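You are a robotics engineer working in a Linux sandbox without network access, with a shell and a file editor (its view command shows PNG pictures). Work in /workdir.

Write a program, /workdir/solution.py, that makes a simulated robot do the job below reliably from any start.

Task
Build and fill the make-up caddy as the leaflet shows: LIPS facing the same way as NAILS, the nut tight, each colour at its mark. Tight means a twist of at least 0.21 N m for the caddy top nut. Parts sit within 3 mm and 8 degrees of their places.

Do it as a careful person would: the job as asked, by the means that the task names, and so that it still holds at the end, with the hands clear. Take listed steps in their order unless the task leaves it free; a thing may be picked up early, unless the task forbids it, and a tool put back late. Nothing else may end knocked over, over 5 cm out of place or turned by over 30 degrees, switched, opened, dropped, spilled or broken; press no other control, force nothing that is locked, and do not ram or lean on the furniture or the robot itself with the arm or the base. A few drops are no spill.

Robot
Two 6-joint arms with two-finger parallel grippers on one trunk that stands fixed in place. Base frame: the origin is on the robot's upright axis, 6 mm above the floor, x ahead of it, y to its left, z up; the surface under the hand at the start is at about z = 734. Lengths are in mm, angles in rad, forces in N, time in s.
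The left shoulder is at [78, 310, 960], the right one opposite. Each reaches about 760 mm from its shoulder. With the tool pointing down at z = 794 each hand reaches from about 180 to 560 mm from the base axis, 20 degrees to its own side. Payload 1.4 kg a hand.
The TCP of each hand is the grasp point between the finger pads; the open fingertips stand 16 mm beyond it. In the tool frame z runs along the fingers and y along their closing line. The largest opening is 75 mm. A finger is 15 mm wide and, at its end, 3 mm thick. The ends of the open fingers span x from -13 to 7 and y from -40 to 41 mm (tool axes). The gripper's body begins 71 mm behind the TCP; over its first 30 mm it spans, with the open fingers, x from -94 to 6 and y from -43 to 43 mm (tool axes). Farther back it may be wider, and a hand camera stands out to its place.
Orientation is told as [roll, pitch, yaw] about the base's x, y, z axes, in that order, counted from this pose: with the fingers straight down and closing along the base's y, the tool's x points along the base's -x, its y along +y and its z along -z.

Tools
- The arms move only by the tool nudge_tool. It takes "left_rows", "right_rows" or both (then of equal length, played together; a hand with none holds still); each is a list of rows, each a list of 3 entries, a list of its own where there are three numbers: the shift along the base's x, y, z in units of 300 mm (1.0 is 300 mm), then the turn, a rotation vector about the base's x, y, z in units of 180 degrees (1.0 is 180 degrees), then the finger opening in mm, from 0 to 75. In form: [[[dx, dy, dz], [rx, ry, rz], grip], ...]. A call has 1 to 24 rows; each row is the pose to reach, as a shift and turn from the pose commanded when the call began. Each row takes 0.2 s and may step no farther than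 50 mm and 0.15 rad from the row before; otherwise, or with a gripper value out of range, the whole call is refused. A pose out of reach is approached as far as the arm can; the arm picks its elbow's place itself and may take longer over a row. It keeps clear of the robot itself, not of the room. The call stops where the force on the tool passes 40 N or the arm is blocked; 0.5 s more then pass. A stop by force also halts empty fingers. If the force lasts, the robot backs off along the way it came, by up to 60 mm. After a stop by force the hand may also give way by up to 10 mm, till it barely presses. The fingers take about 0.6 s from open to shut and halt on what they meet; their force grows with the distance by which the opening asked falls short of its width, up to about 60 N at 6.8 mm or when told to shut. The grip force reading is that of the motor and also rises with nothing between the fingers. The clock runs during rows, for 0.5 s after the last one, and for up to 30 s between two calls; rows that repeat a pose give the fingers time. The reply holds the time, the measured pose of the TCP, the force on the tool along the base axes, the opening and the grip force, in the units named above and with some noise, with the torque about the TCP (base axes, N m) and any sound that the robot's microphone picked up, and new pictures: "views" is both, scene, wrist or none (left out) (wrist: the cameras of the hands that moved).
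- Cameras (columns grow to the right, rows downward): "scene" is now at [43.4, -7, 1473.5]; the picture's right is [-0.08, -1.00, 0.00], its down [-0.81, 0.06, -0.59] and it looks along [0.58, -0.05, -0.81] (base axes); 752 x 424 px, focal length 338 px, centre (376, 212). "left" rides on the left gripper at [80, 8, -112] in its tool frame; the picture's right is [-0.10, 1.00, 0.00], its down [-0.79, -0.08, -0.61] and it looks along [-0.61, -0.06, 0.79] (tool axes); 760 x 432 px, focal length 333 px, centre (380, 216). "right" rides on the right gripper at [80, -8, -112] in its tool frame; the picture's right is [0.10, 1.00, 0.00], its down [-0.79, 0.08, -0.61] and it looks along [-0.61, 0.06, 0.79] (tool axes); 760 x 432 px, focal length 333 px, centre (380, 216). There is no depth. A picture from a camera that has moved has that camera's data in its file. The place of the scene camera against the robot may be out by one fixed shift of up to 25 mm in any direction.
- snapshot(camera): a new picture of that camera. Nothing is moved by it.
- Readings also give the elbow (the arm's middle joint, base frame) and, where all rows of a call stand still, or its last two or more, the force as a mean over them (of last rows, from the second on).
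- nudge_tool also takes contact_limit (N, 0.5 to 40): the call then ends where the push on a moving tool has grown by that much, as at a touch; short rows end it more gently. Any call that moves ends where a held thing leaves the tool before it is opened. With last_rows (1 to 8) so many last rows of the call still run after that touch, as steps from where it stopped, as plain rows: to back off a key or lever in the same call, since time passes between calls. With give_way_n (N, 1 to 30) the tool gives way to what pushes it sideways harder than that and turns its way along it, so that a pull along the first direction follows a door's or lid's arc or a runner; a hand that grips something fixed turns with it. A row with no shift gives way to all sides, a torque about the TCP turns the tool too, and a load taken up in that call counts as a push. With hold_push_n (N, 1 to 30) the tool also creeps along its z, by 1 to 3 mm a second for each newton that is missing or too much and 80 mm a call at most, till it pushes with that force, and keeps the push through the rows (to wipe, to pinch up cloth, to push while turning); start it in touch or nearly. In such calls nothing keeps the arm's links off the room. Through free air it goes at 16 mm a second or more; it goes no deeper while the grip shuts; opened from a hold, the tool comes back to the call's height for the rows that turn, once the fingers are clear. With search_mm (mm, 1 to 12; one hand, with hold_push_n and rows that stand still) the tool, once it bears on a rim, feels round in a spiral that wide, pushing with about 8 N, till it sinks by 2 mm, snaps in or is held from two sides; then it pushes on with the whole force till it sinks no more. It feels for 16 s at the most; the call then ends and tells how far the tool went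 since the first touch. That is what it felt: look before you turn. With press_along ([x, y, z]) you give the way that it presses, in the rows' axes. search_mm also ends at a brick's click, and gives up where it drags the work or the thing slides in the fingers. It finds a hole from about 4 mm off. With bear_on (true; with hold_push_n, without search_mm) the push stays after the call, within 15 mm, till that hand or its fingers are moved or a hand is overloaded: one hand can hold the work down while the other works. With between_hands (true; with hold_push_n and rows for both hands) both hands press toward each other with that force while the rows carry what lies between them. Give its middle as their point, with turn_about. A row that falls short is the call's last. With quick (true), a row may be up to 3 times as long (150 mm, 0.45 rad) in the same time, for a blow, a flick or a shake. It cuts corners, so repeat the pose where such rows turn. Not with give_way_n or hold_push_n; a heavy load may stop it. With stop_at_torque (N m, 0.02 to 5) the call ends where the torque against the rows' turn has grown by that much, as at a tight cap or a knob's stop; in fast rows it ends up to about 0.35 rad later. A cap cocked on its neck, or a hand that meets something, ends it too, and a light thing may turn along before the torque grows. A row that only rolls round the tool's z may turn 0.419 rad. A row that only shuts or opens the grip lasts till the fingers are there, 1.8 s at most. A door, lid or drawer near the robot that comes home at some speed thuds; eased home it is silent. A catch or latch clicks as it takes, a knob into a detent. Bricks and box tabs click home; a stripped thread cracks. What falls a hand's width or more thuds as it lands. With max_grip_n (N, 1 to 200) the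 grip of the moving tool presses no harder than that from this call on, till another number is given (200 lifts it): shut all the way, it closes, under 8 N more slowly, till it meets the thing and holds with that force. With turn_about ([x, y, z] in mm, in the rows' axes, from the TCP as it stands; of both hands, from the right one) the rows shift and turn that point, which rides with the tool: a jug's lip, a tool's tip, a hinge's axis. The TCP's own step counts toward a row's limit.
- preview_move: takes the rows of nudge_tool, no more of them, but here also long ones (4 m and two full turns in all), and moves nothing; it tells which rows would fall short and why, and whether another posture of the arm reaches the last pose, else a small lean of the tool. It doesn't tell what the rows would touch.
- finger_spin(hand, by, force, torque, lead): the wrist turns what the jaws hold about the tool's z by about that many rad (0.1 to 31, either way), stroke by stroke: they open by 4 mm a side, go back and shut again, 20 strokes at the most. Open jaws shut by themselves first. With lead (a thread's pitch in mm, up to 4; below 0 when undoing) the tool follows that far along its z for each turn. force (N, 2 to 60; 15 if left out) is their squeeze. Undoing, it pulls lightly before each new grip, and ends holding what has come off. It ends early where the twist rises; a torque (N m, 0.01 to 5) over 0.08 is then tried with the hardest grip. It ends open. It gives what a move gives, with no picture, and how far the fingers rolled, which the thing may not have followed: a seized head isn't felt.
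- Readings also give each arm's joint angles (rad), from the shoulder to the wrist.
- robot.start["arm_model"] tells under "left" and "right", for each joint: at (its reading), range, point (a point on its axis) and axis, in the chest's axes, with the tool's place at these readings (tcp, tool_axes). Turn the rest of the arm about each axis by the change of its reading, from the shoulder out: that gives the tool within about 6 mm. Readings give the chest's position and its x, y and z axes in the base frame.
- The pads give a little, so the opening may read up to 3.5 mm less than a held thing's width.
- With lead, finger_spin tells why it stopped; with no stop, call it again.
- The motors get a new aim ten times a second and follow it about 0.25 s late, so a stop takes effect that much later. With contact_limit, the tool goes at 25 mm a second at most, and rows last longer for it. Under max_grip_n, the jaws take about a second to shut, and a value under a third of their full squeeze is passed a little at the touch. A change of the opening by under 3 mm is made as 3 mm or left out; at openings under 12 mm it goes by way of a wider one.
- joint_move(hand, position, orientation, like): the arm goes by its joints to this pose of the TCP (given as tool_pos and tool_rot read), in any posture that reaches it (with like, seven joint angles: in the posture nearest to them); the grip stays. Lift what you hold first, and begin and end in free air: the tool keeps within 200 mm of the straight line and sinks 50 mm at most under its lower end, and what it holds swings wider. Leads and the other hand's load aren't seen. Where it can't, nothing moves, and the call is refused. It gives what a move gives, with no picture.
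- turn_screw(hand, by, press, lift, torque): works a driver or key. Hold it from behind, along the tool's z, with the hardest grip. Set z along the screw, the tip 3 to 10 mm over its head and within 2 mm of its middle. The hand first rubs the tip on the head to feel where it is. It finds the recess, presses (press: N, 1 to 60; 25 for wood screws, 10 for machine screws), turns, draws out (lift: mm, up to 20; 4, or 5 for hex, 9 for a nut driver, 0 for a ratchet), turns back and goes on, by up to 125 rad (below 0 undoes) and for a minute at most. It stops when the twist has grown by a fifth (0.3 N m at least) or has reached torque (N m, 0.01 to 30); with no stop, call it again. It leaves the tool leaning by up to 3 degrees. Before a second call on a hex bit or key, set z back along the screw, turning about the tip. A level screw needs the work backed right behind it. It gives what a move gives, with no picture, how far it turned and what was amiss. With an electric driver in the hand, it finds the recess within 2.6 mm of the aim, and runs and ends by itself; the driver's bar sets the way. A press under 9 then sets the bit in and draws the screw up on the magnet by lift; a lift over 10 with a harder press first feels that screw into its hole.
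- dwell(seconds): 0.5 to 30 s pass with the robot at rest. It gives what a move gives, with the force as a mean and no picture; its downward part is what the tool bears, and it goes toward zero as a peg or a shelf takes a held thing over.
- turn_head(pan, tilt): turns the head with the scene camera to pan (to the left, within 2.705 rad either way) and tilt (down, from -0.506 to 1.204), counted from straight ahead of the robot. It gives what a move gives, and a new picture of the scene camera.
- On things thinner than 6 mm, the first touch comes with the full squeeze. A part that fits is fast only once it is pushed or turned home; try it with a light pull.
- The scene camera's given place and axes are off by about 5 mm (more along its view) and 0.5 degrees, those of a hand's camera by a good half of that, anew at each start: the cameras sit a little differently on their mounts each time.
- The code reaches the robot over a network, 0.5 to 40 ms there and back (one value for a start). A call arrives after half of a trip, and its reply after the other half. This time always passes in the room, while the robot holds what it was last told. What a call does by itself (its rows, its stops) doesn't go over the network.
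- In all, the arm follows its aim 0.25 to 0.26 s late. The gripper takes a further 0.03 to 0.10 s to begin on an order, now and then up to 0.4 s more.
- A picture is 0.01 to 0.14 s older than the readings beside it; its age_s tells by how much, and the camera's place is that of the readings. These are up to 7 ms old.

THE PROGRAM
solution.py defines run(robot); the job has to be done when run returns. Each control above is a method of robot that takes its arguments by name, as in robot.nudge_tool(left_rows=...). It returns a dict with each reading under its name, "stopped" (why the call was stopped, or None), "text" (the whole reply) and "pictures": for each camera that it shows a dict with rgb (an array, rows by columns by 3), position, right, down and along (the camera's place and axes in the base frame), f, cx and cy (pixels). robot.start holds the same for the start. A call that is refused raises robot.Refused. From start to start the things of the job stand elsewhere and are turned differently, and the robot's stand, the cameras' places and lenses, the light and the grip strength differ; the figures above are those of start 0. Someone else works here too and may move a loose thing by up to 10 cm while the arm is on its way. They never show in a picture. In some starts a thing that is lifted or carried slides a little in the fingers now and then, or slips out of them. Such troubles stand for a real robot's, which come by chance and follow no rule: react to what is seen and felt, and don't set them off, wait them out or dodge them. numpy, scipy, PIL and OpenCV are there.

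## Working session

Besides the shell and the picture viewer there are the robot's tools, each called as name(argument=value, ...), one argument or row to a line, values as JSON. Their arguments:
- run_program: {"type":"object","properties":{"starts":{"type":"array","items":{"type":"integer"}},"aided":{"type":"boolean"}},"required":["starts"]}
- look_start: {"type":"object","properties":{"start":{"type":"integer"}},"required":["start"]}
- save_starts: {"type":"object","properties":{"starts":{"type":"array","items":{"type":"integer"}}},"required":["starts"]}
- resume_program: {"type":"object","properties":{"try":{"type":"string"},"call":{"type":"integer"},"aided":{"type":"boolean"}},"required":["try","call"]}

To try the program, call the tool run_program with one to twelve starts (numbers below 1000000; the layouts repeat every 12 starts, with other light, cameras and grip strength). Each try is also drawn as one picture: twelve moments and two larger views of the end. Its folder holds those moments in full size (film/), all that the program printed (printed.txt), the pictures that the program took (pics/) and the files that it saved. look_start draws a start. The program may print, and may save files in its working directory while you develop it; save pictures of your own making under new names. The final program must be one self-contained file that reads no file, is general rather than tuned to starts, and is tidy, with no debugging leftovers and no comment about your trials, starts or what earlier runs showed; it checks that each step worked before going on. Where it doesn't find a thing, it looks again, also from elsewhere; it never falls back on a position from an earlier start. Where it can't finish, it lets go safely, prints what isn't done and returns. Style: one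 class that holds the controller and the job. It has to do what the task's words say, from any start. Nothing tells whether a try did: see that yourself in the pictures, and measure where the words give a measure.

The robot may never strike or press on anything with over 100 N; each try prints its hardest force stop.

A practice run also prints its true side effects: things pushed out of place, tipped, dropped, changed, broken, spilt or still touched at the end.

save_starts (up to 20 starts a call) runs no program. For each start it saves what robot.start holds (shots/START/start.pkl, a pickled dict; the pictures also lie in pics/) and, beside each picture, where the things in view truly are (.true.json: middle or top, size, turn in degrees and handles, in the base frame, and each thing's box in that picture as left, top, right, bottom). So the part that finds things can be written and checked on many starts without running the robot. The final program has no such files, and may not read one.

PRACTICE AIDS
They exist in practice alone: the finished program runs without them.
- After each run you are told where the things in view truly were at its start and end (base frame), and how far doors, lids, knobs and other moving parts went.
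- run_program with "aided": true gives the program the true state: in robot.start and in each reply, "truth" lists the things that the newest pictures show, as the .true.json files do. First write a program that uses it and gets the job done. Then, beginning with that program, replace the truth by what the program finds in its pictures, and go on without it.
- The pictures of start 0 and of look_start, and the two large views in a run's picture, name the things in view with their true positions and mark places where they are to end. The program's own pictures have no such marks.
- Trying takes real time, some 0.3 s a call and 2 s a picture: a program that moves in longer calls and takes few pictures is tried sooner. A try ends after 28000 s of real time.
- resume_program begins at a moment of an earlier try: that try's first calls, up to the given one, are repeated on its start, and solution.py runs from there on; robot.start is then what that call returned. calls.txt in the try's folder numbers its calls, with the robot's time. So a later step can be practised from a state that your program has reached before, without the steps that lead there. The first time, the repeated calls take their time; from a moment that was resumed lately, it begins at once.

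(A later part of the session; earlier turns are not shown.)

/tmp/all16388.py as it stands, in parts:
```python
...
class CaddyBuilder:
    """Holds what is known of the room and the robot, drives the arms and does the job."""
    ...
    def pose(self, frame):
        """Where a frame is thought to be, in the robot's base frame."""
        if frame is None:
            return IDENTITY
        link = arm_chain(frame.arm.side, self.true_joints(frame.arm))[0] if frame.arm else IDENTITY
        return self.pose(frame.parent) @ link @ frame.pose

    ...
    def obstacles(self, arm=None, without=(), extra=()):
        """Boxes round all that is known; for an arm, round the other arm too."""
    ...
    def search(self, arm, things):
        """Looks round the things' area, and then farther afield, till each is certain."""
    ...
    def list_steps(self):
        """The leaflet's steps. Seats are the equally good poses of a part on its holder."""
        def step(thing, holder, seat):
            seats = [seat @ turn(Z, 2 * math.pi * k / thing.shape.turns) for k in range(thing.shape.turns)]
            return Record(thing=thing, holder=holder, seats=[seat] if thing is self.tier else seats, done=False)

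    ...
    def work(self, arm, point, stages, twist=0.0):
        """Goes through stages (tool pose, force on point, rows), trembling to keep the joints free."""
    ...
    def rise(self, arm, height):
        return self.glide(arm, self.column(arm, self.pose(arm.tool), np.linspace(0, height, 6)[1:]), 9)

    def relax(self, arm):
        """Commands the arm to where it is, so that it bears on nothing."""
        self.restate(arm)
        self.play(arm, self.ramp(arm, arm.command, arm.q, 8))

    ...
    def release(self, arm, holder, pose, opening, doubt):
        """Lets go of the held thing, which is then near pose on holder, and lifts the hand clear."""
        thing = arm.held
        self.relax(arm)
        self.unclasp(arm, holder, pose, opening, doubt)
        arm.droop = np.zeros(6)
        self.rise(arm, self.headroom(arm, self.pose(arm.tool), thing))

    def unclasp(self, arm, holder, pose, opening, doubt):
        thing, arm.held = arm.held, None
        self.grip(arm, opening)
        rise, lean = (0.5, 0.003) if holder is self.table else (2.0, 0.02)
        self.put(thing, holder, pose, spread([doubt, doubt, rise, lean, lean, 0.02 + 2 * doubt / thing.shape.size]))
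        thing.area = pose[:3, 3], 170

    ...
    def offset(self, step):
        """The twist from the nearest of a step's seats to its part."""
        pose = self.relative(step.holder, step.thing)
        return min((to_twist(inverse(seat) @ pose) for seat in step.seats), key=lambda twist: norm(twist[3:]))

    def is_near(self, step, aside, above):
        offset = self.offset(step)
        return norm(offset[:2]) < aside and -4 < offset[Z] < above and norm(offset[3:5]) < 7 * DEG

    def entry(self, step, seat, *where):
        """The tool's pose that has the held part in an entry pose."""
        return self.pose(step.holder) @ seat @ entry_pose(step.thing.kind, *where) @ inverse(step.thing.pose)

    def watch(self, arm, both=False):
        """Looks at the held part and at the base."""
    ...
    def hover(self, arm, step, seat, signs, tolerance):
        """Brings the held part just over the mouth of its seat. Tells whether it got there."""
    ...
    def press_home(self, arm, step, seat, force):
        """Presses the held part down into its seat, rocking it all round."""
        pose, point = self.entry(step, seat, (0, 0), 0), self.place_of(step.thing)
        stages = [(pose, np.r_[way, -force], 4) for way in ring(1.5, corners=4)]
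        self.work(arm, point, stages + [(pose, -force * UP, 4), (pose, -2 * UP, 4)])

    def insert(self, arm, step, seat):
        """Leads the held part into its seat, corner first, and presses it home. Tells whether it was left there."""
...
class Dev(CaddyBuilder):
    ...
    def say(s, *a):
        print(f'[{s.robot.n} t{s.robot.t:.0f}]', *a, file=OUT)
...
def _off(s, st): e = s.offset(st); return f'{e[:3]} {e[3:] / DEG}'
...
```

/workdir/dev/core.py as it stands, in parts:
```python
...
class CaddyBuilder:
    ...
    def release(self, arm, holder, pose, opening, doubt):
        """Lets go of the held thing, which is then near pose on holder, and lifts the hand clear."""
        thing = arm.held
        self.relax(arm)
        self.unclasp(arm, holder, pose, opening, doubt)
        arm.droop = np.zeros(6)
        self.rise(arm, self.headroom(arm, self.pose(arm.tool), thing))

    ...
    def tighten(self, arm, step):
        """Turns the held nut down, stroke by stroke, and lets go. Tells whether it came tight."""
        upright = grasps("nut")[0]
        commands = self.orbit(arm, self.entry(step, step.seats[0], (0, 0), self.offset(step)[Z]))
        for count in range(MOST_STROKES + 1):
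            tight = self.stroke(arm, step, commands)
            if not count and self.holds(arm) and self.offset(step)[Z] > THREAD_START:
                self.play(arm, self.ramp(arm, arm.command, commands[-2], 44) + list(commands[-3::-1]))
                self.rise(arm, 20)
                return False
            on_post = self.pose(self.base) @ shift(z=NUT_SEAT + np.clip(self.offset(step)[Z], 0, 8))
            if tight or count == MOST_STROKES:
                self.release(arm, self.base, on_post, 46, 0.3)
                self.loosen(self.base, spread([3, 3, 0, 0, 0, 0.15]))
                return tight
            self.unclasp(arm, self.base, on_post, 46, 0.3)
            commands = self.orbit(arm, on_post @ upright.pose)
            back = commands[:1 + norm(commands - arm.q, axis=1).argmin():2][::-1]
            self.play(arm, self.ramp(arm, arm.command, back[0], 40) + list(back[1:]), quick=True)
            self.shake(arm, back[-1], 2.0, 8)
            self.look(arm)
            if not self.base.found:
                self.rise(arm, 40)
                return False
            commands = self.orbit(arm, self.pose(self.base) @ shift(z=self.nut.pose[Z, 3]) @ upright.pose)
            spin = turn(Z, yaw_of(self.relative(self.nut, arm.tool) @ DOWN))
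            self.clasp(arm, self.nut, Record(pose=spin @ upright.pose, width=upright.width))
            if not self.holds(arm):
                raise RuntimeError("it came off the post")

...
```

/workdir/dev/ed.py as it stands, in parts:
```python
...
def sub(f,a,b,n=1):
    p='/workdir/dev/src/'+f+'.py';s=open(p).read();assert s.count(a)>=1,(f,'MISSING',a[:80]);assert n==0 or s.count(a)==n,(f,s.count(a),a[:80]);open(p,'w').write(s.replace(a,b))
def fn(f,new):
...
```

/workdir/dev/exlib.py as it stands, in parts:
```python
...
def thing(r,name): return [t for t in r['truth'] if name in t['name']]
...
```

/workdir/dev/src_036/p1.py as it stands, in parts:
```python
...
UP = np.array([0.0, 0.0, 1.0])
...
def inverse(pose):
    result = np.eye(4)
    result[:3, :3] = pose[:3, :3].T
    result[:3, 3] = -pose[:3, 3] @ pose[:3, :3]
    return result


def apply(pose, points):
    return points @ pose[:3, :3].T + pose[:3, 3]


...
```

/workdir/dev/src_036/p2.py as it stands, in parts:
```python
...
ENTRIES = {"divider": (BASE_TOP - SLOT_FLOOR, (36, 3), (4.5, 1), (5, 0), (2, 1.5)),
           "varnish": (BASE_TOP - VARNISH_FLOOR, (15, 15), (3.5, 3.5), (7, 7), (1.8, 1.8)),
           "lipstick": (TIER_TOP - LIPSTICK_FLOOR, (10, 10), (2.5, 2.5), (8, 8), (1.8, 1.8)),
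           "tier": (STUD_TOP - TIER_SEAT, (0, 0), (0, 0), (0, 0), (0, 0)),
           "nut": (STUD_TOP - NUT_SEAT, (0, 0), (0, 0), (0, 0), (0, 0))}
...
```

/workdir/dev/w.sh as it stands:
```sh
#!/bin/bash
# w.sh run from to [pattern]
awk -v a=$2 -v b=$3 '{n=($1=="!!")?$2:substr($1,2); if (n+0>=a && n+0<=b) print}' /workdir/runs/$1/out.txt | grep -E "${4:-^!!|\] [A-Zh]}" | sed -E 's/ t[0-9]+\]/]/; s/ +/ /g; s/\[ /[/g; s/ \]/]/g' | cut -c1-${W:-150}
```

```bash
cd /workdir; for r in 115 119; do echo == $r; dev/w.sh 037_start$r 0 999 'HOVER|UPSET|RESTAGE' | awk '{printf "%s %s %s; ", $1,$2,$3}'; echo; done
```

```text
== 115
[100] HOVER divider; [103] UPSET divider; [134] HOVER divider; [164] HOVER divider; [171] UPSET divider; [195] HOVER divider; [210] HOVER divider; [246] HOVER green; [263] HOVER green; [275] UPSET green; [277] HOVER green; [305] HOVER blue; [320] HOVER blue; [353] HOVER yellow; [367] HOVER yellow; [399] HOVER teal; [433] HOVER tier; [461] HOVER nut; [564] HOVER brown; [579] HOVER brown; [611] HOVER purple; [638] HOVER red; [668] HOVER orange; [698] HOVER pink; [701] UPSET pink; [707] UPSET pink; [714] UPSET pink; [730] HOVER beige; 
== 119
[126] HOVER divider; [158] HOVER divider; [189] HOVER divider; [218] HOVER divider; [250] HOVER green; [280] HOVER blue; [316] HOVER yellow; [325] UPSET yellow; [333] HOVER yellow; [335] UPSET yellow; [337] UPSET yellow; [346] HOVER yellow; [348] UPSET yellow; [360] HOVER yellow; [369] UPSET yellow; [377] HOVER yellow; [379] UPSET yellow; [394] RESTAGE teal; [397] RESTAGED True; [412] HOVER teal; [429] HOVER teal; [441] HOVER teal; [471] HOVER tier; [498] HOVER nut; [602] HOVER brown; [611] UPSET brown; [627] HOVER purple; [640] UPSET purple; [654] HOVER red; [669] UPSET red; [686] HOVER orange; [688] UPSET orange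; [700] HOVER orange; [728] HOVER pink; [757] HOVER beige; 
```

```bash
cd /workdir; cat > dev/t38.py <<'E'
import re,glob,sys,collections
tot=collections.Counter();bad=collections.Counter()
for f in sorted(sum((glob.glob(f'/workdir/runs/{a}*/out.txt') for a in sys.argv[1:]),[])):
    L=[re.sub(r' +',' ',l).replace('[ ','[').replace(' ]',']').strip() for l in open(f) if re.search('HOVER|WATCH|WORK|INSERTED|TAKE|SETD',l)]
    idx=[i for i,l in enumerate(L) if re.search('HOVER|INSERTED|TAKE|SETD',l)]
    for a,b in zip(idx,idx[1:]):
        if 'HOVER' not in L[a] or 'nut' in L[a]: continue
        kind=re.search('(divider|varnish|lipstick|tier)',L[a]).group(1)
        w=[i for i in range(a,b) if 'WORK' in L[i]]
        if not w: continue
        tot[kind]+=1
        if 'INSERTED' in L[b] and 'True' in L[b]: continue
        bad[kind]+=1
        g=lambda l: re.search(r'(?:WATCH|True|False) (\[.*?\])',l).group(1)
        print(f.split('/')[-2][9:],L[a].split()[0][1:],L[a].split('HOVER ')[1].replace(' varnish',' v').replace(' lipstick',' l'),'hov',g(L[w[0]-1]),'end',g(L[w[0]]),'last',g(L[b-1]))
print(tot,bad)
E
python3 dev/t38.py 031 032 037
```

```text
86 314 teal v [-1 1] hov [3.4 -2.8 22.5] end [-6.2 12.4 11.2] last [-6.8 13.3 12.1]
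86 328 teal v [1 -1] hov [-3.4 2.3 21.7] end [12.2 -16.2 12.1] last [13.8 -16.8 12.6]
86 342 teal v [1 1] hov [-3.2 -2. 22.4] end [15.1 16.6 12.6] last [16.1 17.2 13.4]
92 135 divider [1 1] hov [-5.2 -2.3 21.1] end [18. 8.9 15.3] last [18.9 9.3 16.1]
92 264 green v [-1 1] hov [3.6 -2.6 21.8] end [-14.8 17.9 13.4] last [-14.9 15.9 13.4]
97 235 divider [1 -1] hov [-5.8 1.2 20.] end [8.2 -9.4 12.9] last [7.7 -10. 13.8]
97 325 green v [-1 -1] hov [4.6 3. 19.5] end [-16.3 -17.5 11.4] last [-16.7 -18.1 12.2]
97 342 green v [-1 1] hov [2.7 -1.8 21.1] end [-14.6 10.2 11.] last [-14.2 11.6 11.5]
97 357 green v [1 -1] hov [-2.3 2.6 20.3] end [6.5 -10.4 9.7] last [7.4 -10.9 10.3]
102 387 teal v [-1 -1] hov [3.4 2.9 20.6] end [-14.3 -12.3 11.7] last [-14.2 -12.4 12.3]
104 87 divider [-1 -1] hov [4.7 0.2 21.3] end [-1.8 -3.3 13.3] last [-2.4 -2.7 14.1]
104 102 divider [1 -1] hov [-4.1 0.9 20.6] end [0.7 -2. 13.7] last [-0. -1.4 14.3]
104 207 divider [1 -1] hov [-5. 0.3 23.1] end [15.9 -14.3 15.1] last [16.6 -15.4 15.3]
105 139 divider [1 1] hov [-3.8 -0.6 21.7] end [3.7 6.4 13.7] last [3.2 7. 14.2]
105 283 blue v [-1 1] hov [2.3 -2.4 21.] end [2.9 1.9 9.8] last [2.8 0.6 10.5]
105 301 blue v [1 -1] hov [-4.4 3.2 22.5] end [3.9 -9.3 10.1] last [5.3 -9.3 10.6]
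105 563 brown l [-1 -1] hov [2.5 2. 22.1] end [-11.6 -15. 12.4] last [-12. -15.1 13.1]
106 221 divider [1 -1] hov [-3.4 0.2 23.5] end [13.7 -12.7 14.6] last [14.9 -12.6 15.]
106 332 yellow v [-1 -1] hov [3.5 0.8 22.1] end [-5.6 -12.5 12.2] last [-5.2 -13.1 12.7]
107 330 yellow v [-1 -1] hov [2.7 2. 22.3] end [-14.7 -14.8 12.4] last [-17.6 -16.7 12.5]
109 546 brown l [-1 -1] hov [2.2 2.3 22.8] end [0.2 0.9 -0.] last [-0.9 3.9 0.1]
96 118 divider [1 -1] hov [-5.4 1.3 21.1] end [17.3 -9.8 15.2] last [17.9 -10.3 16.5]
96 295 blue v [-1 -1] hov [2.3 4.3 21.3] end [-10.8 -16. 12.1] last [-12. -15.5 12.1]
99 208 divider [1 -1] hov [-4.5 -0.4 21.7] end [1. -4.9 13.1] last [0.7 -7.2 14.9]
112 168 divider [1 -1] hov [-5. 1.7 20.3] end [18.2 -14.8 15.4] last [20.3 -15.4 16.7]
112 340 blue v [1 -1] hov [-3.9 2.3 22.6] end [7.8 -13.4 11.6] last [8.2 -13.6 12.5]
114 207 divider [1 -1] hov [-3.8 0.9 20.3] end [6.9 1.8 13.3] last [7. 2.2 13.9]
115 195 divider [1 -1] hov [-3.8 2. 21.2] end [15.2 -8.8 14.4] last [16. -7.3 15.6]
115 246 green v [1 -1] hov [-4.5 2.4 19.1] end [15.1 -10.6 13.] last [15.6 -12.5 13.1]
115 263 green v [1 1] hov [-4.2 -2.9 21.2] end [14.9 17. 12.6] last [11.9 18.3 14.5]
115 305 blue v [1 -1] hov [-4.1 3.7 24.2] end [13. -13.4 11.9] last [12.5 -14.3 13.2]
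115 353 yellow v [-1 -1] hov [2.2 2.9 22.5] end [-8.9 -9.2 11.3] last [-8. -10. 12.6]
115 564 brown l [-1 -1] hov [3.1 2. 19.8] end [-12.3 -15.3 12.9] last [-12.8 -16.2 13.2]
116 220 divider [1 -1] hov [-4.5 -0.1 20.7] end [15.6 -6.8 15.6] last [16.4 -6.9 16.1]
117 245 green v [1 -1] hov [-3.9 2.9 21.2] end [13.2 -8.4 12.8] last [13.5 -10.5 12.7]
117 259 green v [1 1] hov [-4.2 -2.3 20.6] end [10.9 16.9 10.7] last [10.3 17. 11.5]
117 275 green v [-1 1] hov [3.5 -4.5 22.3] end [-2.5 10.6 10.] last [-2.3 10.3 10.8]
117 288 green v [-1 -1] hov [7.1 1. 24.2] end [-1.7 -2.5 9.8] last [1.1 0.3 9.9]
117 311 green v [1 1] hov [-3.6 -3.1 19.8] end [10.7 15.9 11.4] last [10.7 15.9 11.8]
117 328 green v [1 1] hov [-3.5 -2.7 20.2] end [10.7 15.6 10.9] last [10.7 15.4 11.5]
117 631 brown l [-1 -1] hov [3.6 2.7 20.1] end [-10.7 -13.9 12.3] last [-11.5 -13.8 13.1]
118 230 divider [1 -1] hov [-4.2 0.6 22.2] end [16.8 -14.8 14.] last [18.1 -15.1 15.1]
119 316 yellow v [1 -1] hov [-2.4 2.7 19.6] end [7.2 -8.4 9.5] last [6.9 -8.3 11.8]
119 333 yellow v [1 -1] hov [-3.3 3.8 21.1] end [12.4 -12.9 10.2] last [12. -13.9 12.4]
119 346 yellow v [1 1] hov [-3.6 -3.9 21.6] end [6.2 8.2 12.] last [5.5 8. 13.5]
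119 360 yellow v [1 -1] hov [-2.3 3.8 19.6] end [13.3 -11.5 10.1] last [13.2 -12.3 12.]
119 412 teal v [-1 -1] hov [2.1 3.3 21.7] end [-11.2 -6.3 10.9] last [-11.1 -4.9 13.]
119 429 teal v [-1 1] hov [3.5 -1.9 22.1] end [-13.9 17.6 12.3] last [-13.5 18.4 13.4]
119 686 orange l [-1 1] hov [1.2 -2.2 18.7] end [-7.6 4.6 10.9] last [-8.2 4.4 12.2]
120 272 blue v [1 -1] hov [-2.8 2.4 24.4] end [15.1 -11.4 12.3] last [16.8 -14.1 13.3]
122 142 divider [1 -1] hov [-5.8 0.9 21.5] end [14.8 -6.3 15.2] last [15.2 -6.2 16.1]
Counter({'lipstick': 155, 'varnish': 135, 'divider': 119, 'tier': 25}) Counter({'varnish': 31, 'divider': 15, 'lipstick': 5})
```

```bash
cd /workdir; python3 - <<'E'
import sys; sys.path.insert(0,'/workdir/dev')
from ed import *
sub('p8','''            self.unclasp(arm, self.base, on_post, 46, 0.3)
''','''            self.relax(arm)
            self.unclasp(arm, self.base, on_post, 46, 0.3)
''')
E
grep -n "def entry_pose" -A10 dev/src/p2.py; grep -n "TREMBLE\|JOINT_STIFF\|JOINT_FRIC" dev/src/p1.py
cat > dev/x6.py <<'E'

# insertion experiment
ORIG = dict(ENTRIES)
SETS = {'A': (1, 1, (1.2, 1.5, 2, 3), 0), 'B': (1, 1, (3, 3.5, 3.5, 4), 0), 'C': (1.45, 1, (2, 2.5, 2.5, 3), 0),
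        'D': (1, 0.6, (2, 2.5, 2.5, 3), 0), 'E': (1, 1, (2, 2.5, 2.5, 3), 1)}
def _insert(s, arm, step, seat):
    kind = step.thing.kind
    for k, name in enumerate('ABCDE' * 3):
        dip, side, F, split = SETS[name]
        o = ORIG[kind]; ENTRIES[kind] = (o[0], o[1], o[2], tuple(dip * a for a in o[3]), tuple(side * a for a in o[4]))
        depth, corner, _, _, nudge = ENTRIES[kind]
        corners = s.corners(arm, kind, s.pose(step.holder) @ seat, inverse(step.thing.pose), arm.gap, s.obstacles())
        signs = np.array(corners[k // 5 % min(len(corners), 2 if kind == 'divider' else 4)][1])
        if not s.hover(arm, step, seat, signs, 1.5): continue
        axes = s.pose(step.holder) @ seat
        aside = axes[:3, :2] @ (signs * nudge)
        stages = [((depth - 3, 1, 1), -F[0] * UP, 10), ((depth - 4, 0, 1), aside - F[1] * UP, 14),
                  ((depth - 6, 0, 0), aside - F[2] * UP, 14), ((0, 0, 0), -F[3] * UP, 10)]
        mids = []
        for part in ([stages[:1], stages[1:2], stages[2:3], stages[3:]] if split else [stages]):
            s.work(arm, apply(axes, np.r_[signs * corner, depth]), [(s.entry(step, seat, signs, *place), force, rows) for place, force, rows in part])
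            mids.append((apply(inverse(axes) @ s.pose(step.thing), np.r_[signs * corner, 0]) - np.r_[signs * corner, depth]) * np.r_[signs, 1])
        s.watch(arm)
        s.say('TRIAL', kind, name, s.is_near(step, 4, depth - 6), signs, _off(s, step), *mids)
        if k == 14 and s.is_near(step, 4, depth - 6):
            ENTRIES[kind] = ORIG[kind]
            s.press_home(arm, step, seat, 6); s.release(arm, step.holder, s.pose(step.holder) @ seat, arm.grasp.width + 10, 0.4); return True
        s.relax(arm); s.rise(arm, depth + 22 - s.offset(step)[Z])
    ENTRIES[kind] = ORIG[kind]
    return CaddyBuilder.insert(s, arm, step, seat)
Dev.insert = _insert
def _steps(s):
    st = CaddyBuilder.list_steps(s); return [st[3], st[4], st[7]]
Dev.list_steps = _steps
E
dev/b.sh dev/x6.py
```

```text
193:def entry_pose(kind, signs, height, back=0.0, dip=0.0):
194-    """A part's pose over its seat, by shares set back from the corner with these signs and dipped to it."""
195-    corner, margin, angles = np.array(ENTRIES[kind][1:4]) * signs
196-    dipped = turn_about(np.r_[corner, 0], dip * DEG * np.array([-angles[Y], angles[X], 0]))
197-    return shift(*-back * margin, height) @ dipped
198-
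199-
200-def resting(shape, attitude):
201-    """An attitude of a shape, raised so that it rests on z = 0."""
202-    lowest = shape.boxes[:, :3] @ attitude[Z, :3] - shape.boxes[:, 3:] @ np.abs(attitude[Z, :3])
203-    return shift(z=-lowest.min()) @ attitude
108:JOINT_STIFFNESS = np.array([80.0, 80.0, 80.0, 12.0, 10.0, 10.0])  # N m / rad
109:JOINT_FRICTION = np.array([5.0, 11.0, 8.0, 10.0, 10.0, 9.0]) / 1000  # lag behind the command
110:TREMBLE = JOINT_FRICTION * [1, 1, -1, 1, 1, 1]
```

run_program(
  starts=[115,117,119,97,86],
  aided=true,
)

```text
start 115: the program ran to its end; ended at 1601 s after 834 calls; force stops 0; side effects: none; picture: runs/038_start115/film.png
truly, at the start (base frame, mm): caddy base middle [539.0, -39.0, 806.0], turned 28.0 degrees; caddy divider middle [387.0, 303.0, 793.0], turned -83.0 degrees; caddy divider middle [422.0, 307.0, 793.0], turned -83.0 degrees; caddy divider middle [457.0, 311.0, 793.0], turned -83.0 degrees; caddy divider middle [491.0, 316.0, 793.0], turned -83.0 degrees; teal nail varnish middle [598.0, -332.0, 787.0], turned -74.0 degrees; yellow nail varnish middle [584.0, -233.0, 787.0], turned -94.0 degrees; blue nail varnish middle [654.0, -375.0, 787.0], turned -67.0 degrees; green nail varnish middle [640.0, -276.0, 787.0], turned -87.0 degrees; caddy top tier middle [582.0, 344.0, 771.0], turned -146.0 degrees; beige square lipstick middle [520.0, -318.0, 787.0], turned -82.0 degrees; pink square lipstick middle [469.0, -390.0, 787.0], turned -82.0 degrees; orange square lipstick middle [511.0, -253.0, 787.0], turned -82.0 degrees; red square lipstick middle [461.0, -326.0, 787.0], turned -82.0 degrees; purple square lipstick middle [529.0, -382.0, 787.0], turned -82.0 degrees;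 brown square lipstick middle [452.0, -261.0, 787.0], turned -82.0 degrees
truly, at the end (base frame, mm): caddy base middle [334.0, 8.0, 806.0], turned 27.0 degrees; caddy divider middle [387.0, 304.0, 793.0], turned -84.0 degrees; caddy divider middle [422.0, 308.0, 793.0], turned -84.0 degrees; caddy divider middle [457.0, 312.0, 793.0], turned -84.0 degrees; caddy divider middle [357.0, -37.0, 796.0], turned -63.0 degrees; teal nail varnish middle [302.0, -84.0, 790.0], turned 28.0 degrees; yellow nail varnish middle [584.0, -233.0, 787.0], turned -94.0 degrees; blue nail varnish middle [654.0, -375.0, 787.0], turned -67.0 degrees; green nail varnish middle [365.0, 101.0, 790.0], turned -64.0 degrees; caddy top tier middle [582.0, 345.0, 771.0], turned -146.0 degrees; beige square lipstick middle [520.0, -318.0, 787.0], turned -82.0 degrees; pink square lipstick middle [469.0, -390.0, 787.0], turned -82.0 degrees; orange square lipstick middle [511.0, -253.0, 787.0], turned -82.0 degrees; red square lipstick middle [461.0, -326.0, 787.0], turned -82.0 degrees; purple square lipstick middle [529.0, -382.0, 787.0], turned -82.0 degrees; brown square lipstick middle [452.0, -261.0, 787.0], turned -82.0 degrees
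The caddy is built and filled.

start 117: the program ran to its end; ended at 1478 s after 795 calls; force stops 0; side effects: none; picture: runs/038_start117/film.png
truly, at the start (base frame, mm): caddy base middle [494.0, -59.0, 810.0], turned 109.0 degrees; caddy divider middle [343.0, 286.0, 797.0], turned -69.0 degrees; caddy divider middle [376.0, 299.0, 797.0], turned -69.0 degrees; caddy divider middle [409.0, 311.0, 797.0], turned -69.0 degrees; caddy divider middle [441.0, 324.0, 797.0], turned -69.0 degrees; teal nail varnish middle [643.0, -309.0, 791.0], turned -70.0 degrees; yellow nail varnish middle [623.0, -211.0, 791.0], turned -90.0 degrees; blue nail varnish middle [702.0, -347.0, 791.0], turned -63.0 degrees; green nail varnish middle [682.0, -249.0, 791.0], turned -83.0 degrees; caddy top tier middle [574.0, 205.0, 774.0], turned 14.0 degrees; beige square lipstick middle [565.0, -300.0, 791.0], turned -78.0 degrees; pink square lipstick middle [519.0, -375.0, 791.0], turned -78.0 degrees; orange square lipstick middle [551.0, -236.0, 791.0], turned -78.0 degrees; red square lipstick middle [506.0, -312.0, 791.0], turned -78.0 degrees; purple square lipstick middle [578.0, -363.0, 791.0], turned -78.0 degrees; brown square lipstick middle [493.0, -248.0, 791.0], turned -78.0 degrees
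truly, at the end (base frame, mm): caddy base middle [322.0, -29.0, 810.0], turned 112.0 degrees; caddy divider middle [343.0, 286.0, 797.0], turned -69.0 degrees; caddy divider middle [376.0, 299.0, 797.0], turned -69.0 degrees; caddy divider middle [409.0, 311.0, 797.0], turned -69.0 degrees; caddy divider middle [369.0, -10.0, 800.0], turned 22.0 degrees; teal nail varnish middle [412.0, -69.0, 794.0], turned 23.0 degrees; yellow nail varnish middle [623.0, -211.0, 791.0], turned -90.0 degrees; blue nail varnish middle [702.0, -347.0, 791.0], turned -63.0 degrees; green nail varnish middle [232.0, 10.0, 794.0], turned 22.0 degrees; caddy top tier middle [574.0, 205.0, 774.0], turned 14.0 degrees; beige square lipstick middle [565.0, -300.0, 791.0], turned -78.0 degrees; pink square lipstick middle [519.0, -375.0, 791.0], turned -78.0 degrees; orange square lipstick middle [551.0, -236.0, 791.0], turned -78.0 degrees; red square lipstick middle [506.0, -312.0, 791.0], turned -78.0 degrees; purple square lipstick middle [578.0, -363.0, 791.0], turned -78.0 degrees; brown square lipstick middle [493.0, -248.0, 791.0], turned -78.0 degrees
The caddy is built and filled.

start 119: the program ran to its end; ended at 1907 s after 1001 calls; force stops 0; side effects: none; picture: runs/038_start119/film.png
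truly, at the start (base frame, mm): caddy base middle [508.0, 42.0, 808.0], turned -162.0 degrees; caddy divider middle [403.0, 356.0, 794.0], turned -85.0 degrees; caddy divider middle [438.0, 359.0, 794.0], turned -85.0 degrees; caddy divider middle [473.0, 361.0, 794.0], turned -85.0 degrees; caddy divider middle [508.0, 364.0, 794.0], turned -85.0 degrees; teal nail varnish middle [548.0, -287.0, 788.0], turned -79.0 degrees; yellow nail varnish middle [543.0, -187.0, 788.0], turned -99.0 degrees; blue nail varnish middle [600.0, -334.0, 788.0], turned -72.0 degrees; green nail varnish middle [595.0, -234.0, 788.0], turned -92.0 degrees; caddy top tier middle [603.0, 420.0, 772.0], turned 146.0 degrees; beige square lipstick middle [472.0, -265.0, 788.0], turned -87.0 degrees; pink square lipstick middle [415.0, -333.0, 788.0], turned -87.0 degrees; orange square lipstick middle [468.0, -201.0, 788.0], turned -87.0 degrees; red square lipstick middle [412.0, -268.0, 788.0], turned -87.0 degrees; purple square lipstick middle [475.0, -330.0, 788.0], turned -87.0 degrees; brown square lipstick middle [408.0, -204.0, 788.0], turned -87.0 degrees
truly, at the end (base frame, mm): caddy base middle [354.0, 27.0, 808.0], turned -162.0 degrees; caddy divider middle [403.0, 356.0, 794.0], turned -85.0 degrees; caddy divider middle [438.0, 359.0, 794.0], turned -85.0 degrees; caddy divider middle [473.0, 361.0, 794.0], turned -85.0 degrees; caddy divider middle [338.0, 74.0, 797.0], turned 108.0 degrees; teal nail varnish middle [400.0, 113.0, 791.0], turned 108.0 degrees; yellow nail varnish middle [543.0, -187.0, 788.0], turned -99.0 degrees; blue nail varnish middle [600.0, -334.0, 788.0], turned -72.0 degrees; green nail varnish middle [308.0, -60.0, 791.0], turned -71.0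 degrees; caddy top tier middle [603.0, 420.0, 772.0], turned 146.0 degrees; beige square lipstick middle [472.0, -265.0, 788.0], turned -87.0 degrees; pink square lipstick middle [415.0, -333.0, 788.0], turned -87.0 degrees; orange square lipstick middle [468.0, -201.0, 788.0], turned -87.0 degrees; red square lipstick middle [412.0, -268.0, 788.0], turned -87.0 degrees; purple square lipstick middle [475.0, -330.0, 788.0], turned -87.0 degrees; brown square lipstick middle [408.0, -204.0, 788.0], turned -87.0 degrees
The caddy is built and filled.

start 97: the program ran to its end; ended at 1516 s after 797 calls; force stops 0; side effects: none; picture: runs/038_start97/film.png
truly, at the start (base frame, mm): caddy base middle [490.0, -249.0, 793.0], turned -79.0 degrees; caddy divider middle [450.0, 95.0, 779.0], turned -101.0 degrees; caddy divider middle [484.0, 88.0, 779.0], turned -101.0 degrees; caddy divider middle [519.0, 81.0, 779.0], turned -101.0 degrees; caddy divider middle [553.0, 75.0, 779.0], turned -101.0 degrees; teal nail varnish middle [446.0, -558.0, 774.0], turned -100.0 degrees; yellow nail varnish middle [478.0, -463.0, 774.0], turned -120.0 degrees; blue nail varnish middle [478.0, -621.0, 774.0], turned -93.0 degrees; green nail varnish middle [510.0, -527.0, 774.0], turned -113.0 degrees; caddy top tier middle [667.0, 134.0, 757.0], turned 110.0 degrees; beige square lipstick middle [383.0, -511.0, 774.0], turned -108.0 degrees; pink square lipstick middle [306.0, -553.0, 774.0], turned -108.0 degrees; orange square lipstick middle [404.0, -449.0, 774.0], turned -108.0 degrees; red square lipstick middle [326.0, -492.0, 774.0], turned -108.0 degrees; purple square lipstick middle [363.0, -572.0, 774.0], turned -108.0 degrees; brown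 square lipstick middle [347.0, -430.0, 774.0], turned -108.0 degrees
truly, at the end (base frame, mm): caddy base middle [346.0, -198.0, 793.0], turned -18.0 degrees; caddy divider middle [450.0, 95.0, 779.0], turned -101.0 degrees; caddy divider middle [484.0, 88.0, 779.0], turned -101.0 degrees; caddy divider middle [519.0, 81.0, 779.0], turned -101.0 degrees; caddy divider middle [331.0, -245.0, 782.0], turned -108.0 degrees; teal nail varnish middle [258.0, -241.0, 777.0], turned -19.0 degrees; yellow nail varnish middle [478.0, -463.0, 774.0], turned -120.0 degrees; blue nail varnish middle [478.0, -621.0, 774.0], turned -93.0 degrees; green nail varnish middle [433.0, -156.0, 777.0], turned -109.0 degrees; caddy top tier middle [667.0, 134.0, 757.0], turned 110.0 degrees; beige square lipstick middle [383.0, -511.0, 774.0], turned -108.0 degrees; pink square lipstick middle [306.0, -553.0, 774.0], turned -108.0 degrees; orange square lipstick middle [404.0, -449.0, 774.0], turned -108.0 degrees; red square lipstick middle [326.0, -492.0, 774.0], turned -108.0 degrees; purple square lipstick middle [363.0, -572.0, 774.0], turned -108.0 degrees; brown square lipstick middle [347.0, -430.0, 774.0], turned -108.0 degrees
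The caddy is built and filled.

start 86: the program ran to its end; ended at 2235 s after 1196 calls; force stops 0; side effects: none; picture: runs/038_start86/film.png
truly, at the start (base frame, mm): caddy base middle [492.0, 21.0, 796.0], turned -158.0 degrees; caddy divider middle [388.0, 367.0, 783.0], turned -84.0 degrees; caddy divider middle [423.0, 370.0, 783.0], turned -84.0 degrees; caddy divider middle [458.0, 374.0, 783.0], turned -84.0 degrees; caddy divider middle [493.0, 378.0, 783.0], turned -84.0 degrees; teal nail varnish middle [634.0, -260.0, 777.0], turned -76.0 degrees; yellow nail varnish middle [624.0, -161.0, 777.0], turned -96.0 degrees; blue nail varnish middle [688.0, -305.0, 777.0], turned -69.0 degrees; green nail varnish middle [678.0, -205.0, 777.0], turned -89.0 degrees; caddy top tier middle [580.0, 343.0, 761.0], turned -99.0 degrees; beige square lipstick middle [557.0, -242.0, 777.0], turned -84.0 degrees; pink square lipstick middle [503.0, -313.0, 777.0], turned -84.0 degrees; orange square lipstick middle [550.0, -178.0, 777.0], turned -84.0 degrees; red square lipstick middle [497.0, -248.0, 777.0], turned -84.0 degrees; purple square lipstick middle [563.0, -307.0, 777.0], turned -84.0 degrees; brown square lipstick middle [490.0, -184.0, 777.0], turned -84.0 degrees
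truly, at the end (base frame, mm): caddy base middle [333.0, 14.0, 796.0], turned -153.0 degrees; caddy divider middle [388.0, 367.0, 783.0], turned -84.0 degrees; caddy divider middle [423.0, 370.0, 783.0], turned -84.0 degrees; caddy divider middle [458.0, 374.0, 783.0], turned -84.0 degrees; caddy divider middle [310.0, 58.0, 786.0], turned 117.0 degrees; teal nail varnish middle [364.0, 107.0, 780.0], turned -63.0 degrees; yellow nail varnish middle [624.0, -161.0, 777.0], turned -96.0 degrees; blue nail varnish middle [688.0, -305.0, 777.0], turned -69.0 degrees; green nail varnish middle [301.0, -78.0, 780.0], turned 27.0 degrees; caddy top tier middle [580.0, 343.0, 761.0], turned -99.0 degrees; beige square lipstick middle [557.0, -242.0, 777.0], turned -84.0 degrees; pink square lipstick middle [503.0, -313.0, 777.0], turned -84.0 degrees; orange square lipstick middle [550.0, -178.0, 777.0], turned -84.0 degrees; red square lipstick middle [497.0, -248.0, 777.0], turned -84.0 degrees; purple square lipstick middle [563.0, -307.0, 777.0], turned -84.0 degrees; brown square lipstick middle [490.0, -184.0, 777.0], turned -84.0 degrees
The caddy is built and filled.
```

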